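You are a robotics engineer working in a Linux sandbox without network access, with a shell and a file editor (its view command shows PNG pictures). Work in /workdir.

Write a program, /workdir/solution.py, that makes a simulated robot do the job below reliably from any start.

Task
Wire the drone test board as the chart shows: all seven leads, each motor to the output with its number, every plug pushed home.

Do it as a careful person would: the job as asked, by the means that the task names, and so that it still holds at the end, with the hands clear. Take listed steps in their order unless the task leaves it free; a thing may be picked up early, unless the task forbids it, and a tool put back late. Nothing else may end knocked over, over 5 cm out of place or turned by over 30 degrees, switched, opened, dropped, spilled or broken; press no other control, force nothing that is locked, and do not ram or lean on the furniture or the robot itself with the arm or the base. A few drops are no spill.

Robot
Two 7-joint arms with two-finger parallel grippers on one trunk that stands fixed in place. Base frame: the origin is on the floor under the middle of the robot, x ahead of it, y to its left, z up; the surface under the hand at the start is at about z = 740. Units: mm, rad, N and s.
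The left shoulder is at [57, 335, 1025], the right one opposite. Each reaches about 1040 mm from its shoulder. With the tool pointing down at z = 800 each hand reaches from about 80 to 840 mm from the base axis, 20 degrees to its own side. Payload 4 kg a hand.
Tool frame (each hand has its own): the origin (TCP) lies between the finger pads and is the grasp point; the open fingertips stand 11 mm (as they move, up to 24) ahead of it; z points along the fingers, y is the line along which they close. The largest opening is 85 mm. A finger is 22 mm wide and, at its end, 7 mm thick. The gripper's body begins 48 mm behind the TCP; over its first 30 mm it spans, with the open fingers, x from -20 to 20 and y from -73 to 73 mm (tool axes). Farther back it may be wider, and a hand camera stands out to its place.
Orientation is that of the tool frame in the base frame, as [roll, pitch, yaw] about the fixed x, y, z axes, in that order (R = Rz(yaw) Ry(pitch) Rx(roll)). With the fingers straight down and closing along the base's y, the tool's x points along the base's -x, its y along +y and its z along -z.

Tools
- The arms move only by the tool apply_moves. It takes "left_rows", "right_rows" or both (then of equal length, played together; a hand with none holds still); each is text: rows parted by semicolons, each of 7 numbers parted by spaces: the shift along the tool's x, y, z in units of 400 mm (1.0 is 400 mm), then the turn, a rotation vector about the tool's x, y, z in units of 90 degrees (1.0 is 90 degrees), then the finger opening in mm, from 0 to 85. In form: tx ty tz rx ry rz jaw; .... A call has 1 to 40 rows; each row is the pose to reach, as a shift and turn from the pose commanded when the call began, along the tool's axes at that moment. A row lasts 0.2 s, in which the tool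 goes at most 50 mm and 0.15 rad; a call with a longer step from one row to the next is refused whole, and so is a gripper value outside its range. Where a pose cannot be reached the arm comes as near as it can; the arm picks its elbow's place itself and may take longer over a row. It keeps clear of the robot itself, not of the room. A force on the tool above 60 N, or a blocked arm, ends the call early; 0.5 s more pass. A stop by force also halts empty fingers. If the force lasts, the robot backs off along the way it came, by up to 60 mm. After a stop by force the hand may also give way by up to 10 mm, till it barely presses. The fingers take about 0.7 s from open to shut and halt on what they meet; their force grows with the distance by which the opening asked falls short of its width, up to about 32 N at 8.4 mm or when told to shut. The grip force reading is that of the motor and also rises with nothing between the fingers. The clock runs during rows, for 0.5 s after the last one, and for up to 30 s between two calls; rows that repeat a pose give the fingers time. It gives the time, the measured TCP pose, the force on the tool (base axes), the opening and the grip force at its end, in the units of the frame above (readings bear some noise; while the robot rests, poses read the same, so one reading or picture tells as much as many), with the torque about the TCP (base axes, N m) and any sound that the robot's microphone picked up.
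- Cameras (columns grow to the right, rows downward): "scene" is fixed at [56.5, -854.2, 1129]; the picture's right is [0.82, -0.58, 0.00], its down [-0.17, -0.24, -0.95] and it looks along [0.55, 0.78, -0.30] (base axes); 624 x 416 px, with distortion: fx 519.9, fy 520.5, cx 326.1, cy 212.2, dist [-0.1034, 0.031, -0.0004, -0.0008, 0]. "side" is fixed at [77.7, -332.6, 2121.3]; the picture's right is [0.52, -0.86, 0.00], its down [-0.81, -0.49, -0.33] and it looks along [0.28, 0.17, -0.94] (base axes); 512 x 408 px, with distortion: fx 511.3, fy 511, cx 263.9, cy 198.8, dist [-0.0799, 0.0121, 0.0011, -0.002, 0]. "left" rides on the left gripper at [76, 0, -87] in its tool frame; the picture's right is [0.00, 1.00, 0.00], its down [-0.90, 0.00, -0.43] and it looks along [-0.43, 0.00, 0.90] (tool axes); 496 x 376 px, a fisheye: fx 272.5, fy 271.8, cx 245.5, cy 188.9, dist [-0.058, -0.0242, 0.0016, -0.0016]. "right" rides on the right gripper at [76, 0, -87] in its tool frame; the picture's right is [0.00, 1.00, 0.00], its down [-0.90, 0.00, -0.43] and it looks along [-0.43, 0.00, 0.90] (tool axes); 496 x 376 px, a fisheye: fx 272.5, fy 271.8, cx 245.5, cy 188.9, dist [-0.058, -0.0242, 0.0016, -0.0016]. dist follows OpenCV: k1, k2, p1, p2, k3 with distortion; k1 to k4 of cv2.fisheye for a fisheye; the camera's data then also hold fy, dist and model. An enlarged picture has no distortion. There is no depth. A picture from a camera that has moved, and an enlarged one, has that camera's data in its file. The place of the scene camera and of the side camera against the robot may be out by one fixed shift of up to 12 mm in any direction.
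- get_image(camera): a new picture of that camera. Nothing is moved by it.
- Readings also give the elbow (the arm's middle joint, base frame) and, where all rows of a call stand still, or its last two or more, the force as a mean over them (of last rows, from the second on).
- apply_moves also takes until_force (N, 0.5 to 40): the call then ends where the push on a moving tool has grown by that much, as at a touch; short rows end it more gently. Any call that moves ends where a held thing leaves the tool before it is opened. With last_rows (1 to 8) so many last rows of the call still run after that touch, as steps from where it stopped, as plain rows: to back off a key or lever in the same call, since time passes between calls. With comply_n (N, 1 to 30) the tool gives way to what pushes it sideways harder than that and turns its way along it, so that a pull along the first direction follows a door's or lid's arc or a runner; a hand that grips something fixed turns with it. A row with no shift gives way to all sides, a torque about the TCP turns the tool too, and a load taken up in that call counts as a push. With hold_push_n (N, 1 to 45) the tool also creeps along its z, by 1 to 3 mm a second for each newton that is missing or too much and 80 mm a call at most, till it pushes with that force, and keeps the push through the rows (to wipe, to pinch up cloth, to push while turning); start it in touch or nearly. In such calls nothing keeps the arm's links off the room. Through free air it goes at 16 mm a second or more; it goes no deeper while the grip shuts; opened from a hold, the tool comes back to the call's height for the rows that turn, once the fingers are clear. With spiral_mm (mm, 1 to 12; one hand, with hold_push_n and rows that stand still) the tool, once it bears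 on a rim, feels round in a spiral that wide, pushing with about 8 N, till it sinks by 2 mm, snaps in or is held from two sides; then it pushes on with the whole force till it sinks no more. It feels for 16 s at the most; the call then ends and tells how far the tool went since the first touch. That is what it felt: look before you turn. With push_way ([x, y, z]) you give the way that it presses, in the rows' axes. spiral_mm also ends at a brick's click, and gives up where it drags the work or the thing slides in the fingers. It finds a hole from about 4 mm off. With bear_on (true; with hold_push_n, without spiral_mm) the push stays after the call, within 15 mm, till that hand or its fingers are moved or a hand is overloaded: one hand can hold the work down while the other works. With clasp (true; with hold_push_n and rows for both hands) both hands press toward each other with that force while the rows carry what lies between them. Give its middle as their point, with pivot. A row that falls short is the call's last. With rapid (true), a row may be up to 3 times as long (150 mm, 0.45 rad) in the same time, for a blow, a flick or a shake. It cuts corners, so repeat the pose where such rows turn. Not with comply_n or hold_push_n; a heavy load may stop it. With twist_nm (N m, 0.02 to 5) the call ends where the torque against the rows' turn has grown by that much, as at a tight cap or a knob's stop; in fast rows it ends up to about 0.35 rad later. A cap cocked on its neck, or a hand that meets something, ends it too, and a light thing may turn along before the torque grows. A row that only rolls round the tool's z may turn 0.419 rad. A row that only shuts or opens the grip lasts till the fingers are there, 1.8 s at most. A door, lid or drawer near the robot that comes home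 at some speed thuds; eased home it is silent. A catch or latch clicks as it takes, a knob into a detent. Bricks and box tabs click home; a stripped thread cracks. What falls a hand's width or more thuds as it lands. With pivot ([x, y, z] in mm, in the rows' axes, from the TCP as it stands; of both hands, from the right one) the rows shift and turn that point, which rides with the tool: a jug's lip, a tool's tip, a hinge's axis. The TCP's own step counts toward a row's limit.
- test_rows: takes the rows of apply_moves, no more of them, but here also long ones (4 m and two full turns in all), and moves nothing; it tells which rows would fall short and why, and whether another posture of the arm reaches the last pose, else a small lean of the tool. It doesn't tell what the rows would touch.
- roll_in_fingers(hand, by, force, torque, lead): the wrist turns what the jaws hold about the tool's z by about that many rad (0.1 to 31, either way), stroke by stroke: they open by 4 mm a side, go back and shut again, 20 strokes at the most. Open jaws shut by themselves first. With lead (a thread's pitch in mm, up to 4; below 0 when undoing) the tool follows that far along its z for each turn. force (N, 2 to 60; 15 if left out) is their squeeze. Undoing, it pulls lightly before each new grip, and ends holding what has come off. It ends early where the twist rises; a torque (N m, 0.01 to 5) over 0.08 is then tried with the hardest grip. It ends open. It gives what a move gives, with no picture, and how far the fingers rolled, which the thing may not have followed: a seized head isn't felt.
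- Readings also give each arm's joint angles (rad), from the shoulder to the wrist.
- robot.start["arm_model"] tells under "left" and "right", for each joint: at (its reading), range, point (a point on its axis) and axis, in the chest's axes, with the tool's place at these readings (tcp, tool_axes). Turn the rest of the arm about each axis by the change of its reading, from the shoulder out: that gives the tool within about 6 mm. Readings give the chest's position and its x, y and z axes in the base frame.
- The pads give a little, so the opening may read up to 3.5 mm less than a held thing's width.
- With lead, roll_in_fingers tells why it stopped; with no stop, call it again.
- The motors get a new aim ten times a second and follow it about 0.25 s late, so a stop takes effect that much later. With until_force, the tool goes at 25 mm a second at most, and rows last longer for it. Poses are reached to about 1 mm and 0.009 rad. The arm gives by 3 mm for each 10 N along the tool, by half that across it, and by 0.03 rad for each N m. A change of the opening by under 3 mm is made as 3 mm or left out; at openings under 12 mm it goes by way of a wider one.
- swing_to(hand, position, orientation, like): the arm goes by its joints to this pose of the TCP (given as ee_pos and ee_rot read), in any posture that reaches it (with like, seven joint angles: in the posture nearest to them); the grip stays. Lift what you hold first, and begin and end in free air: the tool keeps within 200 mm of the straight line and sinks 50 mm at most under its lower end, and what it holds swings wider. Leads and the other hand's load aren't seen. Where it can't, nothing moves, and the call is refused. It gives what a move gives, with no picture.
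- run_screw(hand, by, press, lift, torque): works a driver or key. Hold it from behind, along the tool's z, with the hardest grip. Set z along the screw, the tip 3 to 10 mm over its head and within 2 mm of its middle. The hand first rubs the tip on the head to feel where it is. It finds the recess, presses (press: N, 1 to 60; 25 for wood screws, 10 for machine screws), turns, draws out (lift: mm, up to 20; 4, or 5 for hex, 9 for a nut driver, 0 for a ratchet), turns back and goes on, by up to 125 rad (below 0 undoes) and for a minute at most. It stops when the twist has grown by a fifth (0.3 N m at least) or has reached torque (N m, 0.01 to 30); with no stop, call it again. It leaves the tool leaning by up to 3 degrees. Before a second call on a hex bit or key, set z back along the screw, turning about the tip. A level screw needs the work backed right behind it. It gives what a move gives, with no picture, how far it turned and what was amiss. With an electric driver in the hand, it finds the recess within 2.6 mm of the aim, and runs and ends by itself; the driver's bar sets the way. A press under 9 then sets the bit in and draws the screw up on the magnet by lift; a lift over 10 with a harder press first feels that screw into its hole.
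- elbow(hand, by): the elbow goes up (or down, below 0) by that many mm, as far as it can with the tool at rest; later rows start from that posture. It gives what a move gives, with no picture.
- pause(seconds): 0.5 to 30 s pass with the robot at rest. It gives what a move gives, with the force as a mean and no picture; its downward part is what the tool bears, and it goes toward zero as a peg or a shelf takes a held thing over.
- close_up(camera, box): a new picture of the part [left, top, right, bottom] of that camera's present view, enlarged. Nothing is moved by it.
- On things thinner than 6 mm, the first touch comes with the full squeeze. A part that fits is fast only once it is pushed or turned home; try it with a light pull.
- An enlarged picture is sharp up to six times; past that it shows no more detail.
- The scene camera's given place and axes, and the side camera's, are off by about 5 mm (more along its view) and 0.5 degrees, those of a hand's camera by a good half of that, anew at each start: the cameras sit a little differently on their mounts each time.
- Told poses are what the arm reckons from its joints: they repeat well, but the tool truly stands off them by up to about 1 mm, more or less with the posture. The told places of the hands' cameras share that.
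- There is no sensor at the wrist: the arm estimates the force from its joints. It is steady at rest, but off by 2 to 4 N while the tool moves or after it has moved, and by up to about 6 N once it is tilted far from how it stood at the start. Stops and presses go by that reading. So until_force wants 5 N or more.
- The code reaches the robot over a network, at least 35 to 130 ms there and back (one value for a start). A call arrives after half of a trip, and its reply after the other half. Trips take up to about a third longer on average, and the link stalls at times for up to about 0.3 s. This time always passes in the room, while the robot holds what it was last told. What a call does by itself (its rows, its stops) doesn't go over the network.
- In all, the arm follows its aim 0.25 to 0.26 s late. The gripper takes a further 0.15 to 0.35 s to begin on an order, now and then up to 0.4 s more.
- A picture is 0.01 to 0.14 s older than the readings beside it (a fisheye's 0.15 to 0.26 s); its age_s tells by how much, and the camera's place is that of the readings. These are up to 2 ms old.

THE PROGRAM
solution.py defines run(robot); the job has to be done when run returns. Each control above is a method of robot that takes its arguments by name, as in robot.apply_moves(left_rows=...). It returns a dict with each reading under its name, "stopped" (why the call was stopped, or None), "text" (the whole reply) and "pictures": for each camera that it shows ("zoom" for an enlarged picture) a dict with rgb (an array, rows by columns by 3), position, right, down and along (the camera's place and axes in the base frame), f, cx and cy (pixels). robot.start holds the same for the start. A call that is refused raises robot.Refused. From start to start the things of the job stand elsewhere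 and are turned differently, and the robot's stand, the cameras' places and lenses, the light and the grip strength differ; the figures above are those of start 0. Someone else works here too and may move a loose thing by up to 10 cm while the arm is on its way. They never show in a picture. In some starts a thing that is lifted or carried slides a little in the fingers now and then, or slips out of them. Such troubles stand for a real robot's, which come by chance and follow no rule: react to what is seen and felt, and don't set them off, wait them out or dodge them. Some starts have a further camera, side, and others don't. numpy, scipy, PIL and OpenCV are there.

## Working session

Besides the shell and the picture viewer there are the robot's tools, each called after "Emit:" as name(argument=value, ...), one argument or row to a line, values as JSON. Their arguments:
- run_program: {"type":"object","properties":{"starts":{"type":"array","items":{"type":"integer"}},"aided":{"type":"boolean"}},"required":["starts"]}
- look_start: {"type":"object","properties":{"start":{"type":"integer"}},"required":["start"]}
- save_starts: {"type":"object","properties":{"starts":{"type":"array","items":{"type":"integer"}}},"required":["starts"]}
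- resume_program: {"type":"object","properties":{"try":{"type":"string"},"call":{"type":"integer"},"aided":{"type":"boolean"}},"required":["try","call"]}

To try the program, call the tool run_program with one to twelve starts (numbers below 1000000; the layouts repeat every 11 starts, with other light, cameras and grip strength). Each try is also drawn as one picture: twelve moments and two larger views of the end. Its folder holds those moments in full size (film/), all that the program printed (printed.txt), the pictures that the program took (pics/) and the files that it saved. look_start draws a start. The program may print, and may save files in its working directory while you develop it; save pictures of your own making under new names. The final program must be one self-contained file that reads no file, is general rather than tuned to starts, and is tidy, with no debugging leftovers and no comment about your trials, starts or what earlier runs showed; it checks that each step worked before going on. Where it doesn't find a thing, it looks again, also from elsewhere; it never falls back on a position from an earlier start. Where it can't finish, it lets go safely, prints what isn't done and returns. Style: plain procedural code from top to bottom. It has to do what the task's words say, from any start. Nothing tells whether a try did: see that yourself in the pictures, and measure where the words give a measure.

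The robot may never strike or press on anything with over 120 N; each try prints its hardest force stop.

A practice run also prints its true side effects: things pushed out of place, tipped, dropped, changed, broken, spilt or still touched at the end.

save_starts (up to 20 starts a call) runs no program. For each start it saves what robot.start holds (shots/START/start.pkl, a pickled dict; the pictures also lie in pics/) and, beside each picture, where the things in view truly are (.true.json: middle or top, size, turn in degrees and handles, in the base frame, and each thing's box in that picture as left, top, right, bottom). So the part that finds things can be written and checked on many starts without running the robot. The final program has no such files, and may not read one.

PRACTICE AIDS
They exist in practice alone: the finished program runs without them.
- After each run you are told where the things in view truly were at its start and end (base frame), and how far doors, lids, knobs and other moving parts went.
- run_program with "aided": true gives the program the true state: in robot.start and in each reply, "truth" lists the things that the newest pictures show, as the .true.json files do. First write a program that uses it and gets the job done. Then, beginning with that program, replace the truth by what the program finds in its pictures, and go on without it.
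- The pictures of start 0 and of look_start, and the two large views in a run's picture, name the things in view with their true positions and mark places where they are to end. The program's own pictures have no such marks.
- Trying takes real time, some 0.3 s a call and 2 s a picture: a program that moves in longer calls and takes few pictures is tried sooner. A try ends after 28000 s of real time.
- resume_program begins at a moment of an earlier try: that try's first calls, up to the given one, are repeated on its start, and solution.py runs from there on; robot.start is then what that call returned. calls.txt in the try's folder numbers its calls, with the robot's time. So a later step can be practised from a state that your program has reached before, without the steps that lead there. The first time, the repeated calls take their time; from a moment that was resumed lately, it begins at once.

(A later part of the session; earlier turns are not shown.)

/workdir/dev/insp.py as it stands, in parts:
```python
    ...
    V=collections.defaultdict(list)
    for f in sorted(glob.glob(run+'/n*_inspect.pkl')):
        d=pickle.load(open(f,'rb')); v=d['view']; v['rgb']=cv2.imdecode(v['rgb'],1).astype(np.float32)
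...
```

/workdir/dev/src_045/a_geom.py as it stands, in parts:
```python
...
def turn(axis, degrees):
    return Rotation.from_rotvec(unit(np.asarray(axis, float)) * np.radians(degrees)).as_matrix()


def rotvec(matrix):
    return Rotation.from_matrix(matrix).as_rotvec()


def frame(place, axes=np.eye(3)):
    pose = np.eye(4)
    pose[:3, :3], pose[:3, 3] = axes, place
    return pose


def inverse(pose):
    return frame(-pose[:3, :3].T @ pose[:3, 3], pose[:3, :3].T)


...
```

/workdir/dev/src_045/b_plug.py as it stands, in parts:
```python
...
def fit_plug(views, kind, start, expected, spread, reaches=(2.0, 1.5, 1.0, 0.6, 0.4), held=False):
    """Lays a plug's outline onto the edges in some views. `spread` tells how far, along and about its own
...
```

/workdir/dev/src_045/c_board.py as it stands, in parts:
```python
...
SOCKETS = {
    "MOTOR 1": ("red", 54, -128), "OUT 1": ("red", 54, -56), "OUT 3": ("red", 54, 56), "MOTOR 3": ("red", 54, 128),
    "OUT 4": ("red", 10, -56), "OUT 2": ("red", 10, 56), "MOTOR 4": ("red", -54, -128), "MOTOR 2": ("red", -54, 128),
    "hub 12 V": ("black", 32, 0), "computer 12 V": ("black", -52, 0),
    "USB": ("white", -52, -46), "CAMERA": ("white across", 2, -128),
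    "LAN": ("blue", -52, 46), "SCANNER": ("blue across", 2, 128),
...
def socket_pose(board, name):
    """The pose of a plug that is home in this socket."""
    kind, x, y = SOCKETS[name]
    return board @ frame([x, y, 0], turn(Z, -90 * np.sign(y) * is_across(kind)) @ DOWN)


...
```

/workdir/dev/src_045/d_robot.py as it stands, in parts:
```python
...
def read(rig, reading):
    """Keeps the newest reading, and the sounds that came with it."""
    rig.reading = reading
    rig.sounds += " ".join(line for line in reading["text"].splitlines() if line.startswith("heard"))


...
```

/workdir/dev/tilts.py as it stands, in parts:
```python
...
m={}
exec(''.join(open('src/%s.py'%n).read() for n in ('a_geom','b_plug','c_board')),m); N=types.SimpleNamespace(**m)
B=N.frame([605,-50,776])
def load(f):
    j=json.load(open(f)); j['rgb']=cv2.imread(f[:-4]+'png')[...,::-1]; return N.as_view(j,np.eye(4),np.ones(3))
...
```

```bash
cd /workdir && cat > dev/tilts2.py <<'E'
import sys,glob,pickle,cv2,types,numpy as np
m={}
exec(''.join(open('src/%s.py'%n).read() for n in ('a_geom','b_plug','c_board')),m); N=types.SimpleNamespace(**m)
def loadn(f):
    d=pickle.load(open(f,'rb')); d['view']['rgb']=cv2.imdecode(d['view']['rgb'],1).astype(np.float32); return d
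R={}
for d in sys.argv[1:]:
    F=sorted(glob.glob(d+'/n*_inspect.pkl'))[-48:]
    if not F: continue
    by={}
    for f in F: n=loadn(f); by.setdefault(n['kw']['name'],[]).append(n)
    s=d[5:].replace('_start','_')
    for name,ns in by.items():
        S=N.socket_pose(ns[0]['board'],name); V=[n['view'] for n in ns][:3]
        best=max((N.fit_plug(V,N.SOCKETS[name][0],st,st,[1,1,1,3,3,1],(2,1.2,0.6,0.4)) for st in [S@N.frame([0,0,-0.17*abs(a)],N.turn(N.X,a)) for a in (-5,0,5)]),key=lambda f:f[1])
        g=N.inverse(S)@best[0]; r=np.degrees(N.rotvec(g[:3,:3])); R.setdefault(name,[]).append([r[0],r[1],-g[2,3],best[1]])
        if np.hypot(r[0],r[1])>2.5 or -g[2,3]>0.9: s+=' | %s rx %.1f ry %.1f up %.1f (%.2f)'%(name,r[0],r[1],-g[2,3],best[1])
    print(s,flush=True)
for k,v in R.items(): v=np.array(v); print(k,len(v),'mean',v.mean(0).round(2),'sd',v.std(0).round(2))
E
(python3 dev/tilts2.py runs/03[6-8]_* > /tmp/t1.txt &  python3 dev/tilts2.py runs/039_* runs/04[034]_* > /tmp/t2.txt; wait); cat /tmp/t1.txt /tmp/t2.txt
```

```text
036_110
036_111
036_112
036_113 | SCANNER rx -0.9 ry 1.3 up 1.7 (0.63) | OUT 2 rx -0.2 ry 2.3 up 1.0 (0.68) | LAN rx -0.1 ry 0.5 up 1.2 (0.74)
036_114 | LAN rx 0.0 ry 0.8 up 1.0 (0.78)
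036_115 | OUT 2 rx -0.2 ry 0.3 up 1.1 (0.77) | LAN rx -0.1 ry 0.5 up 1.0 (0.77)
036_116 | MOTOR 3 rx 0.8 ry 2.6 up -0.7 (0.51) | CAMERA rx 0.2 ry 0.0 up 1.0 (0.72) | MOTOR 1 rx -0.2 ry 0.2 up 1.0 (0.63)
036_117
036_118 | OUT 2 rx 0.0 ry -0.2 up 1.2 (0.67) | MOTOR 2 rx 0.2 ry -0.0 up 1.0 (0.75) | OUT 3 rx -0.3 ry 0.8 up 0.9 (0.80) | LAN rx -0.6 ry 1.2 up 1.7 (0.69) | computer 12 V rx -0.2 ry -0.0 up 1.0 (0.76) | SCANNER rx -0.2 ry 0.1 up 1.0 (0.65)
036_119 | OUT 3 rx -0.7 ry -0.0 up 1.0 (0.61) | LAN rx -0.0 ry 1.2 up 1.0 (0.73) | OUT 4 rx 0.4 ry 3.8 up -0.6 (0.58)
036_120 | CAMERA rx -0.4 ry 4.2 up 1.2 (0.77) | OUT 4 rx -0.4 ry 2.6 up 0.9 (0.63)
037_121 | SCANNER rx 0.8 ry 0.7 up 0.9 (0.70) | LAN rx -0.0 ry 0.7 up 1.4 (0.77) | OUT 3 rx -0.7 ry 0.1 up 1.2 (0.68)
037_122 | OUT 3 rx -0.0 ry 0.2 up 1.0 (0.62) | LAN rx -0.0 ry 1.7 up 1.0 (0.79)
037_123 | OUT 2 rx -0.2 ry 0.1 up 1.0 (0.64) | SCANNER rx 1.2 ry 1.0 up 0.9 (0.68)
037_124 | OUT 3 rx -0.6 ry -1.1 up 2.0 (0.58) | OUT 2 rx -0.8 ry 0.7 up 1.4 (0.57) | SCANNER rx -0.1 ry 0.7 up 2.1 (0.72) | computer 12 V rx 0.4 ry 0.8 up 2.1 (0.66) | LAN rx -0.0 ry 1.3 up 2.4 (0.76) | hub 12 V rx 0.1 ry 0.1 up 1.3 (0.63) | MOTOR 3 rx -0.7 ry -3.8 up 0.7 (0.44) | CAMERA rx -0.2 ry -4.2 up 0.4 (0.78)
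037_125 | SCANNER rx 0.1 ry 0.3 up 1.2 (0.67) | USB rx 0.4 ry -2.8 up -0.2 (0.73)
037_126 | LAN rx -0.1 ry 1.6 up 1.1 (0.70) | CAMERA rx 0.2 ry 1.3 up 1.3 (0.82) | OUT 4 rx -0.3 ry 3.0 up 0.6 (0.56) | USB rx 0.3 ry -0.0 up 1.1 (0.73)
038_127 | LAN rx -0.1 ry 2.7 up 0.6 (0.59)
038_128 | OUT 3 rx -0.5 ry -0.0 up 1.1 (0.65) | MOTOR 2 rx 0.2 ry -0.9 up 1.0 (0.74) | LAN rx -0.1 ry 0.7 up 1.6 (0.73)
038_129
038_131
038_132 | MOTOR 2 rx 0.5 ry 1.2 up 1.2 (0.77) | LAN rx -0.0 ry 1.8 up 1.1 (0.71) | SCANNER rx 0.4 ry -2.2 up 0.9 (0.70) | OUT 4 rx 0.0 ry 3.5 up -0.4 (0.59)
038_133
038_134 | MOTOR 2 rx 2.6 ry -2.5 up 0.7 (0.75) | CAMERA rx 0.4 ry 0.2 up 1.0 (0.73) | OUT 4 rx -0.0 ry 0.2 up 0.9 (0.71)
038_135 | LAN rx -0.2 ry 1.8 up 1.3 (0.78) | computer 12 V rx -0.1 ry -0.3 up 1.0 (0.72)
038_136 | hub 12 V rx 0.3 ry -0.8 up 0.9 (0.68) | OUT 2 rx -0.1 ry -0.5 up 1.1 (0.68) | MOTOR 2 rx 0.3 ry -0.1 up 0.9 (0.75) | LAN rx -0.1 ry 1.5 up 1.3 (0.69) | computer 12 V rx -0.0 ry -0.1 up 1.1 (0.76)
OUT 3 26 mean [-0.35  0.3   0.49  0.68] sd [0.19 0.58 0.66 0.06]
MOTOR 3 26 mean [0.13 0.06 0.21 0.65] sd [0.29 1.1  0.57 0.07]
OUT 1 26 mean [ 0.19  0.31 -0.15  0.68] sd [0.16 0.7  0.55 0.07]
MOTOR 1 26 mean [-0.32  0.3  -0.35  0.65] sd [0.21 0.57 0.74 0.06]
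LAN 25 mean [-0.09  1.21  0.84  0.72] sd [0.16 0.58 0.72 0.04]
SCANNER 25 mean [0.28 0.18 0.53 0.66] sd [0.46 0.94 0.64 0.04]
MOTOR 2 25 mean [ 0.39 -0.27  0.53  0.7 ] sd [0.53 0.78 0.46 0.07]
hub 12 V 25 mean [-0.   -0.09 -0.08  0.67] sd [0.12 0.64 0.67 0.03]
OUT 2 25 mean [-0.27  0.61  0.48  0.67] sd [0.21 0.56 0.56 0.06]
computer 12 V 25 mean [-0.1  -0.08  0.33  0.71] sd [0.33 0.3  0.7  0.04]
OUT 4 25 mean [-0.08  0.85  0.05  0.68] sd [0.18 1.19 0.5  0.05]
MOTOR 4 25 mean [-0.41 -0.1  -0.02  0.7 ] sd [0.28 0.64 0.53 0.06]
USB 25 mean [ 0.19 -0.01 -0.14  0.67] sd [0.09 0.69 0.6  0.06]
CAMERA 25 mean [-0.14 -0.23  0.08  0.79] sd [0.5  1.32 0.66 0.04]
039_137 | hub 12 V rx 0.2 ry -0.7 up 1.0 (0.68) | LAN rx -0.0 ry -0.1 up 1.5 (0.72) | SCANNER rx 0.2 ry 0.5 up 1.4 (0.69) | MOTOR 3 rx 0.1 ry 0.6 up 0.9 (0.65) | OUT 2 rx -0.4 ry -0.8 up 1.3 (0.65) | OUT 3 rx -0.5 ry 0.4 up 1.3 (0.76) | computer 12 V rx -0.1 ry -0.2 up 1.1 (0.79) | MOTOR 2 rx 0.2 ry -0.3 up 1.2 (0.70)
039_138
039_139
039_140
039_141 | MOTOR 2 rx 4.8 ry -0.7 up 1.3 (0.72)
039_142 | LAN rx -0.2 ry 1.6 up 1.0 (0.67) | OUT 2 rx -0.1 ry -0.1 up 1.2 (0.62) | CAMERA rx -0.4 ry -3.0 up 0.3 (0.76)
039_143 | SCANNER rx -0.5 ry 1.2 up 1.4 (0.64) | LAN rx -0.3 ry 1.9 up 1.3 (0.66) | computer 12 V rx 1.2 ry 0.2 up 1.4 (0.55)
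039_144 | computer 12 V rx 0.2 ry 1.0 up 1.1 (0.67) | LAN rx 0.2 ry 1.9 up 1.2 (0.77) | CAMERA rx 0.1 ry -4.5 up 0.8 (0.67)
039_145
039_146
039_147 | MOTOR 3 rx 0.5 ry 3.6 up -0.7 (0.50) | MOTOR 1 rx -0.3 ry 0.8 up 1.3 (0.57) | OUT 1 rx -0.0 ry 0.4 up 1.2 (0.67) | MOTOR 4 rx 0.1 ry -0.4 up 1.1 (0.70)
039_148 | OUT 1 rx 0.0 ry 0.2 up 1.0 (0.68) | CAMERA rx -0.1 ry -0.8 up 1.1 (0.82) | OUT 4 rx -0.2 ry 0.1 up 1.1 (0.73) | MOTOR 4 rx -0.2 ry 0.1 up 0.9 (0.74)
040_149
040_150 | LAN rx -0.6 ry 1.2 up 1.3 (0.73)
040_151 | OUT 3 rx -0.4 ry 0.3 up 1.0 (0.62) | OUT 4 rx 0.0 ry 3.3 up -0.8 (0.64)
040_152
040_153
040_154
040_155 | LAN rx -0.2 ry 0.9 up 1.4 (0.69) | OUT 3 rx -0.1 ry -0.1 up 1.0 (0.67) | SCANNER rx 0.1 ry -0.4 up 1.0 (0.65) | computer 12 V rx 0.1 ry -0.1 up 1.4 (0.73) | MOTOR 2 rx 0.2 ry 0.3 up 1.0 (0.73)
040_156 | CAMERA rx -0.3 ry -2.7 up 0.2 (0.77)
040_157 | CAMERA rx -0.1 ry -2.4 up 1.2 (0.78) | OUT 4 rx -0.2 ry 0.0 up 1.0 (0.70)
040_158 | OUT 2 rx -0.2 ry -0.1 up 1.3 (0.65) | MOTOR 2 rx -0.0 ry -0.4 up 1.2 (0.70) | LAN rx -0.2 ry 0.5 up 1.8 (0.73) | OUT 3 rx -0.3 ry 0.2 up 1.0 (0.73) | MOTOR 3 rx -0.0 ry 0.1 up 1.0 (0.68) | SCANNER rx 0.3 ry -0.3 up 0.9 (0.73)
040_159
043_200 | CAMERA rx -0.1 ry 1.1 up 2.2 (0.16) | USB rx -3.6 ry -1.3 up 1.3 (0.33)
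043_201 | LAN rx -0.1 ry 0.6 up 1.1 (0.71) | OUT 2 rx -0.4 ry 0.5 up 1.0 (0.68) | CAMERA rx -0.7 ry -2.7 up 0.2 (0.87)
043_202
043_203 | MOTOR 2 rx 0.1 ry -0.2 up 1.2 (0.76) | MOTOR 3 rx -0.1 ry -0.1 up 1.3 (0.69) | OUT 3 rx -0.4 ry -0.1 up 1.6 (0.60) | computer 12 V rx -0.2 ry -0.2 up 1.6 (0.74) | SCANNER rx 0.1 ry -0.2 up 1.0 (0.66) | OUT 2 rx -0.7 ry 0.3 up 1.4 (0.71) | LAN rx -0.0 ry 0.5 up 1.7 (0.70)
043_204
043_205 | OUT 4 rx -0.1 ry 4.1 up -0.5 (0.61)
043_206 | CAMERA rx -0.4 ry -2.4 up 1.3 (0.85)
043_207
044_153
044_208 | CAMERA rx 0.9 ry 0.0 up 0.9 (0.84)
hub 12 V 33 mean [ 0.04 -0.13 -0.16  0.68] sd [0.12 0.4  0.57 0.03]
LAN 33 mean [-0.11  0.91  0.55  0.71] sd [0.2  0.55 0.63 0.04]
SCANNER 33 mean [ 0.23 -0.35  0.3   0.66] sd [0.58 0.54 0.54 0.04]
MOTOR 3 33 mean [0.13 0.26 0.12 0.69] sd [0.18 0.74 0.53 0.06]
OUT 2 33 mean [-0.29  0.37  0.29  0.68] sd [0.4  0.51 0.58 0.04]
OUT 3 33 mean [-0.29  0.35  0.29  0.7 ] sd [0.21 0.49 0.56 0.07]
computer 12 V 33 mean [-0.02 -0.15  0.26  0.7 ] sd [0.31 0.47 0.59 0.05]
MOTOR 2 33 mean [ 0.44 -0.16  0.4   0.72] sd [0.78 0.62 0.52 0.05]
MOTOR 1 33 mean [-0.31  0.28 -0.09  0.66] sd [0.17 0.53 0.6  0.04]
OUT 4 33 mean [-0.1   0.53  0.2   0.7 ] sd [0.15 0.92 0.47 0.04]
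MOTOR 4 33 mean [-0.34  0.01  0.07  0.72] sd [0.22 0.52 0.51 0.04]
OUT 1 33 mean [0.15 0.23 0.06 0.68] sd [0.17 0.31 0.54 0.03]
USB 33 mean [0.07 0.04 0.04 0.68] sd [0.66 0.28 0.56 0.08]
CAMERA 33 mean [-0.21 -0.8   0.34  0.79] sd [0.41 1.14 0.62 0.12]
```

```bash
cd /workdir && for r in 039_start141 038_start134 039_start140; do echo == $r; awk '/seated OUT 2/{p=1} /seated MOTOR 2/{print; exit} p' runs/$r/log.txt | grep -v -E "hardest|stops so far" | sed -E 's/ +/ /g; s/\[ /[/g; s/ q=\[[^]]*\]//g' | cut -c1-190; done
```

```text
== 039_start141
t=759.1 c=417 seated OUT 2 
 c418 t=760.8 apply l [543. 77.7 906.5] sw=78 F=[-1.5, -0.2, 0.8] w=20.7
 c419 t=763.0 apply l [543.9 77.1 827.8] sw=78 F=[-3.6, 0.0, 0.4] w=20.7
n099 t=763.0 c=420 held red at [550.8 77.3 811.6] axis [-0.01 -0. -1. ] yaw -0 share=0.88 moved=[0.1 0. 0. 0.2 0.5 0. ] grip=[-0. 0.2 0.2 -0.1 1. 0.1]
n100 t=763.0 c=420 socket MOTOR 2 share=0.88 off=[0.01 0.38 -0.01]
 c421 t=764.8 apply l [543.8 78.1 818.5] sw=78 F=[-2.7, 0.1, 1.6] w=20.7
t=764.8 c=421 above tip=[-0.06 0.55 2.07]
 c422 t=765.8 apply l [543.1 77.6 813.3] sw=77 F=[-6.0, 3.0, 11.1] w=20.7
t=765.8 c=422 push tip=[-0.13 0.14 -3.01] force=[-3.3 2.9 9.5] tilt=[-0.04 -0.39 0.15]
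 c423 t=782.6 apply {'hold_push_n': 12, 'spiral_mm': 4} l [540.6 80.1 811.2] sw=73 F=[0.7, -14.8, 7.2] w=20.7
 >> the left tool went since the first touch: [-2.5, 2.5, -1.8]
t=782.6 c=423 spiral tip=[-0.15 0.34 -4.49] force=[3.4 -14.9 5.6]
 c424 t=783.8 apply l [541.1 79.2 811.4] sw=73 F=[-4.8, -7.2, 15.2] w=20.7
t=783.8 c=424 push tip=[-0.06 0.35 -4.43] force=[-2.1 -7.3 13.6] tilt=[3.14 4.13 0.24]
 c425 t=784.9 apply l [541.8 78.4 810.5] sw=73 F=[-4.2, -3.9, 21.9] w=20.7
t=784.9 c=425 push tip=[-0.12 0.7 -5.53] force=[-1.5 -4. 20.3] tilt=[1.87 3.52 0.05]
 c426 t=785.9 apply l [542.3 78. 806.4] sw=73 F=[-4.4, -2.8, 24.1] w=20.7
 >> heard: snap
t=785.9 c=426 push tip=[-0.05 0.55 -9.73] force=[-1.7 -2.9 22.5] tilt=[0.25 2.41 -0.17]
 c427 t=786.9 apply l [542.3 78. 806.4] sw=72 F=[2.4, -13.5, 7.2] w=20.7
t=786.9 c=427 eased tip=[-0.09 0.59 -9.74] force=[5.1 -13.6 5.6] grip=34.6
 c428 t=788.5 apply l [542.3 77.9 806.4] sw=72 F=[-1.8, 0.0, 0.4] w=34.7
 c429 t=790.4 apply l [468.8 81.4 958.2] sw=70 F=[-2.8, -1.0, -0.2] w=34.7
 c430 t=792.6 apply l [506. 310.2 964.7] sw=81 F=[-2.6, -0.2, -0.9] w=34.7
t=792.6 c=430 seated MOTOR 2 
== 038_start134
t=734.4 c=427 seated OUT 2 
 c428 t=736.0 apply l [543.5 77.6 906.1] sw=79 F=[1.6, -0.3, -0.8] w=20.8
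 c429 t=738.1 apply l [542.9 78.2 828.1] sw=79 F=[1.0, 0.1, -0.5] w=20.8
n102 t=738.1 c=430 held red at [550.1 78.5 812. ] axis [-0.01 -0. -1. ] yaw -0 share=0.85 moved=[0.1 -0.3 -0. 0.1 0.7 0. ] grip=[-0.2 -0.3 0.2 0. 0.7 0.1]
n103 t=738.1 c=430 socket MOTOR 2 share=0.92 off=[0.7 0.22 0.37]
 c431 t=740.0 apply l [543.2 78. 817.9] sw=78 F=[0.9, 0.0, -1.5] w=20.8
t=740.0 c=431 above tip=[0.02 0.46 1.43]
 c432 t=741.0 apply l [541.8 77.7 813.6] sw=79 F=[-2.2, 2.2, 8.3] w=20.8
t=741.0 c=432 push tip=[-1.54 -0.11 -2.9 ] force=[-3.1 2.2 9.8] tilt=[-0.38 0.22 -0.01]
 c433 t=757.7 apply {'hold_push_n': 12, 'spiral_mm': 4} l [539. 79.2 811.9] sw=73 F=[4.4, -12.2, 5.1] w=20.8
 >> the left tool went since the first touch: [-2.9, 1.5, -1.8]
t=757.7 c=433 spiral tip=[-1.35 0. -3.89] force=[3.5 -12.2 6.6]
 c434 t=758.6 apply l [539.8 78.2 811.9] sw=73 F=[-1.2, -8.0, 14.4] w=20.8
t=758.6 c=434 push tip=[-1.28 -0.05 -4.1 ] force=[-2.1 -8. 15.9] tilt=[2.1 4.32 -0.38]
 c435 t=759.6 apply l [540.3 77.8 811.9] sw=73 F=[-2.3, -3.4, 23.7] w=20.8
t=759.6 c=435 push tip=[-1.26 0.07 -4.23] force=[-3.2 -3.4 25.2] tilt=[0.74 3.26 -0.45]
 c436 t=760.5 apply l [540.5 77.8 811.5] sw=73 F=[-3.8, -1.1, 28.4] w=20.8
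t=760.5 c=436 push tip=[-1.53 0.15 -4.73] force=[-4.7 -1.1 29.9] tilt=[-0.05 2.57 -0.32]
 c437 t=761.5 apply l [541.3 77.8 810.3] sw=73 F=[-2.2, -0.4, 33.8] w=20.8
t=761.5 c=437 push tip=[-1.24 0.24 -6.05] force=[-3.1 -0.4 35.3] tilt=[-0.15 1.88 -0.38]
 c438 t=762.4 apply l [541.9 78.1 806.5] sw=74 F=[-2.5, -2.5, 34.7] w=20.8
 >> heard: snap
t=762.4 c=438 push tip=[-1.08 0.17 -9.93] force=[-3.4 -2.5 36.2] tilt=[-0.29 1.13 -0.36]
 c439 t=763.4 apply l [541.9 78.1 806.6] sw=74 F=[6.1, -11.5, 6.4] w=20.8
t=763.4 c=439 eased tip=[-1.16 0.24 -9.85] force=[5.2 -11.5 7.9] grip=38.5
 c440 t=765.0 apply l [542. 78.1 806.6] sw=74 F=[1.7, 0.9, 0.0] w=34.6
 c441 t=766.9 apply l [472.4 81. 960.8] sw=72 F=[1.1, -0.3, -1.3] w=34.6
 c442 t=769.0 apply l [504.1 309.9 964.6] sw=82 F=[0.3, -0.2, -0.3] w=34.6
t=769.0 c=442 seated MOTOR 2 
== 039_start140
t=700.0 c=404 seated OUT 2 
 c405 t=701.5 apply l [545.7 77.5 908.8] sw=80 F=[1.2, -1.1, 0.7] w=21.1
 c406 t=703.7 apply l [546.6 76.8 829.7] sw=80 F=[1.2, -0.1, 0.7] w=21.1
n095 t=703.7 c=407 held red at [552. 76.9 811.3] axis [-0. -0.01 -1. ] yaw -0 share=0.87 moved=[0.2 -0.1 0. 0.2 0.3 0.1] grip=[-0.1 0.4 0.2 -0. 1.1 0.1]
n096 t=703.7 c=407 socket MOTOR 2 share=0.95 off=[0.18 0.34 -0.11]
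 c408 t=705.5 apply l [546.3 78.2 819.5] sw=79 F=[0.9, -1.1, 2.0] w=21.1
t=705.5 c=408 above tip=[0.11 0.42 1.39]
 c409 t=706.5 apply l [545.6 77.7 815.7] sw=79 F=[0.3, 0.0, 9.7] w=21.1
t=706.5 c=409 push tip=[-0.39 -0.15 -2.37] force=[-0.6 1.1 7.7] tilt=[-0.2 -0.18 -0.14]
 c410 t=707.4 apply l [545.4 78. 814. ] sw=79 F=[-3.1, 0.4, 15.7] w=21.1
t=707.4 c=410 push tip=[-0.43 -0.03 -4.04] force=[-4. 1.5 13.7] tilt=[-0.1 0.11 -0.07]
 c411 t=708.3 apply l [545.3 77.8 813.2] sw=79 F=[-1.9, 0.3, 20.5] w=21.1
t=708.3 c=411 push tip=[-0.25 -0.27 -4.79] force=[-2.8 1.4 18.5] tilt=[0.14 0.34 -0.03]
 c412 t=709.3 apply l [545.2 77.7 808.3] sw=79 F=[-2.0, 0.0, 21.0] w=21.1
 >> heard: snap
t=709.3 c=412 push tip=[-0.55 -0.16 -9.73] force=[-2.9 1.1 19. ] tilt=[0.24 0.74 -0.19]
 c413 t=710.2 apply l [545.3 77.8 808.4] sw=79 F=[1.2, -1.9, 1.1] w=21.1
t=710.2 c=413 eased tip=[-0.45 -0.06 -9.63] force=[0.3 -0.8 -0.9] grip=33.8
 c414 t=711.4 apply l [545.3 77.8 808.3] sw=79 F=[1.3, -1.8, 0.9] w=34.9
 c415 t=713.1 apply l [472.8 77.1 966.9] sw=74 F=[1.4, -1.1, -0.1] w=34.9
 c416 t=715.2 apply l [507.1 310.6 967. ] sw=82 F=[1.3, -0.4, 0.9] w=34.9
t=715.2 c=416 seated MOTOR 2 
```

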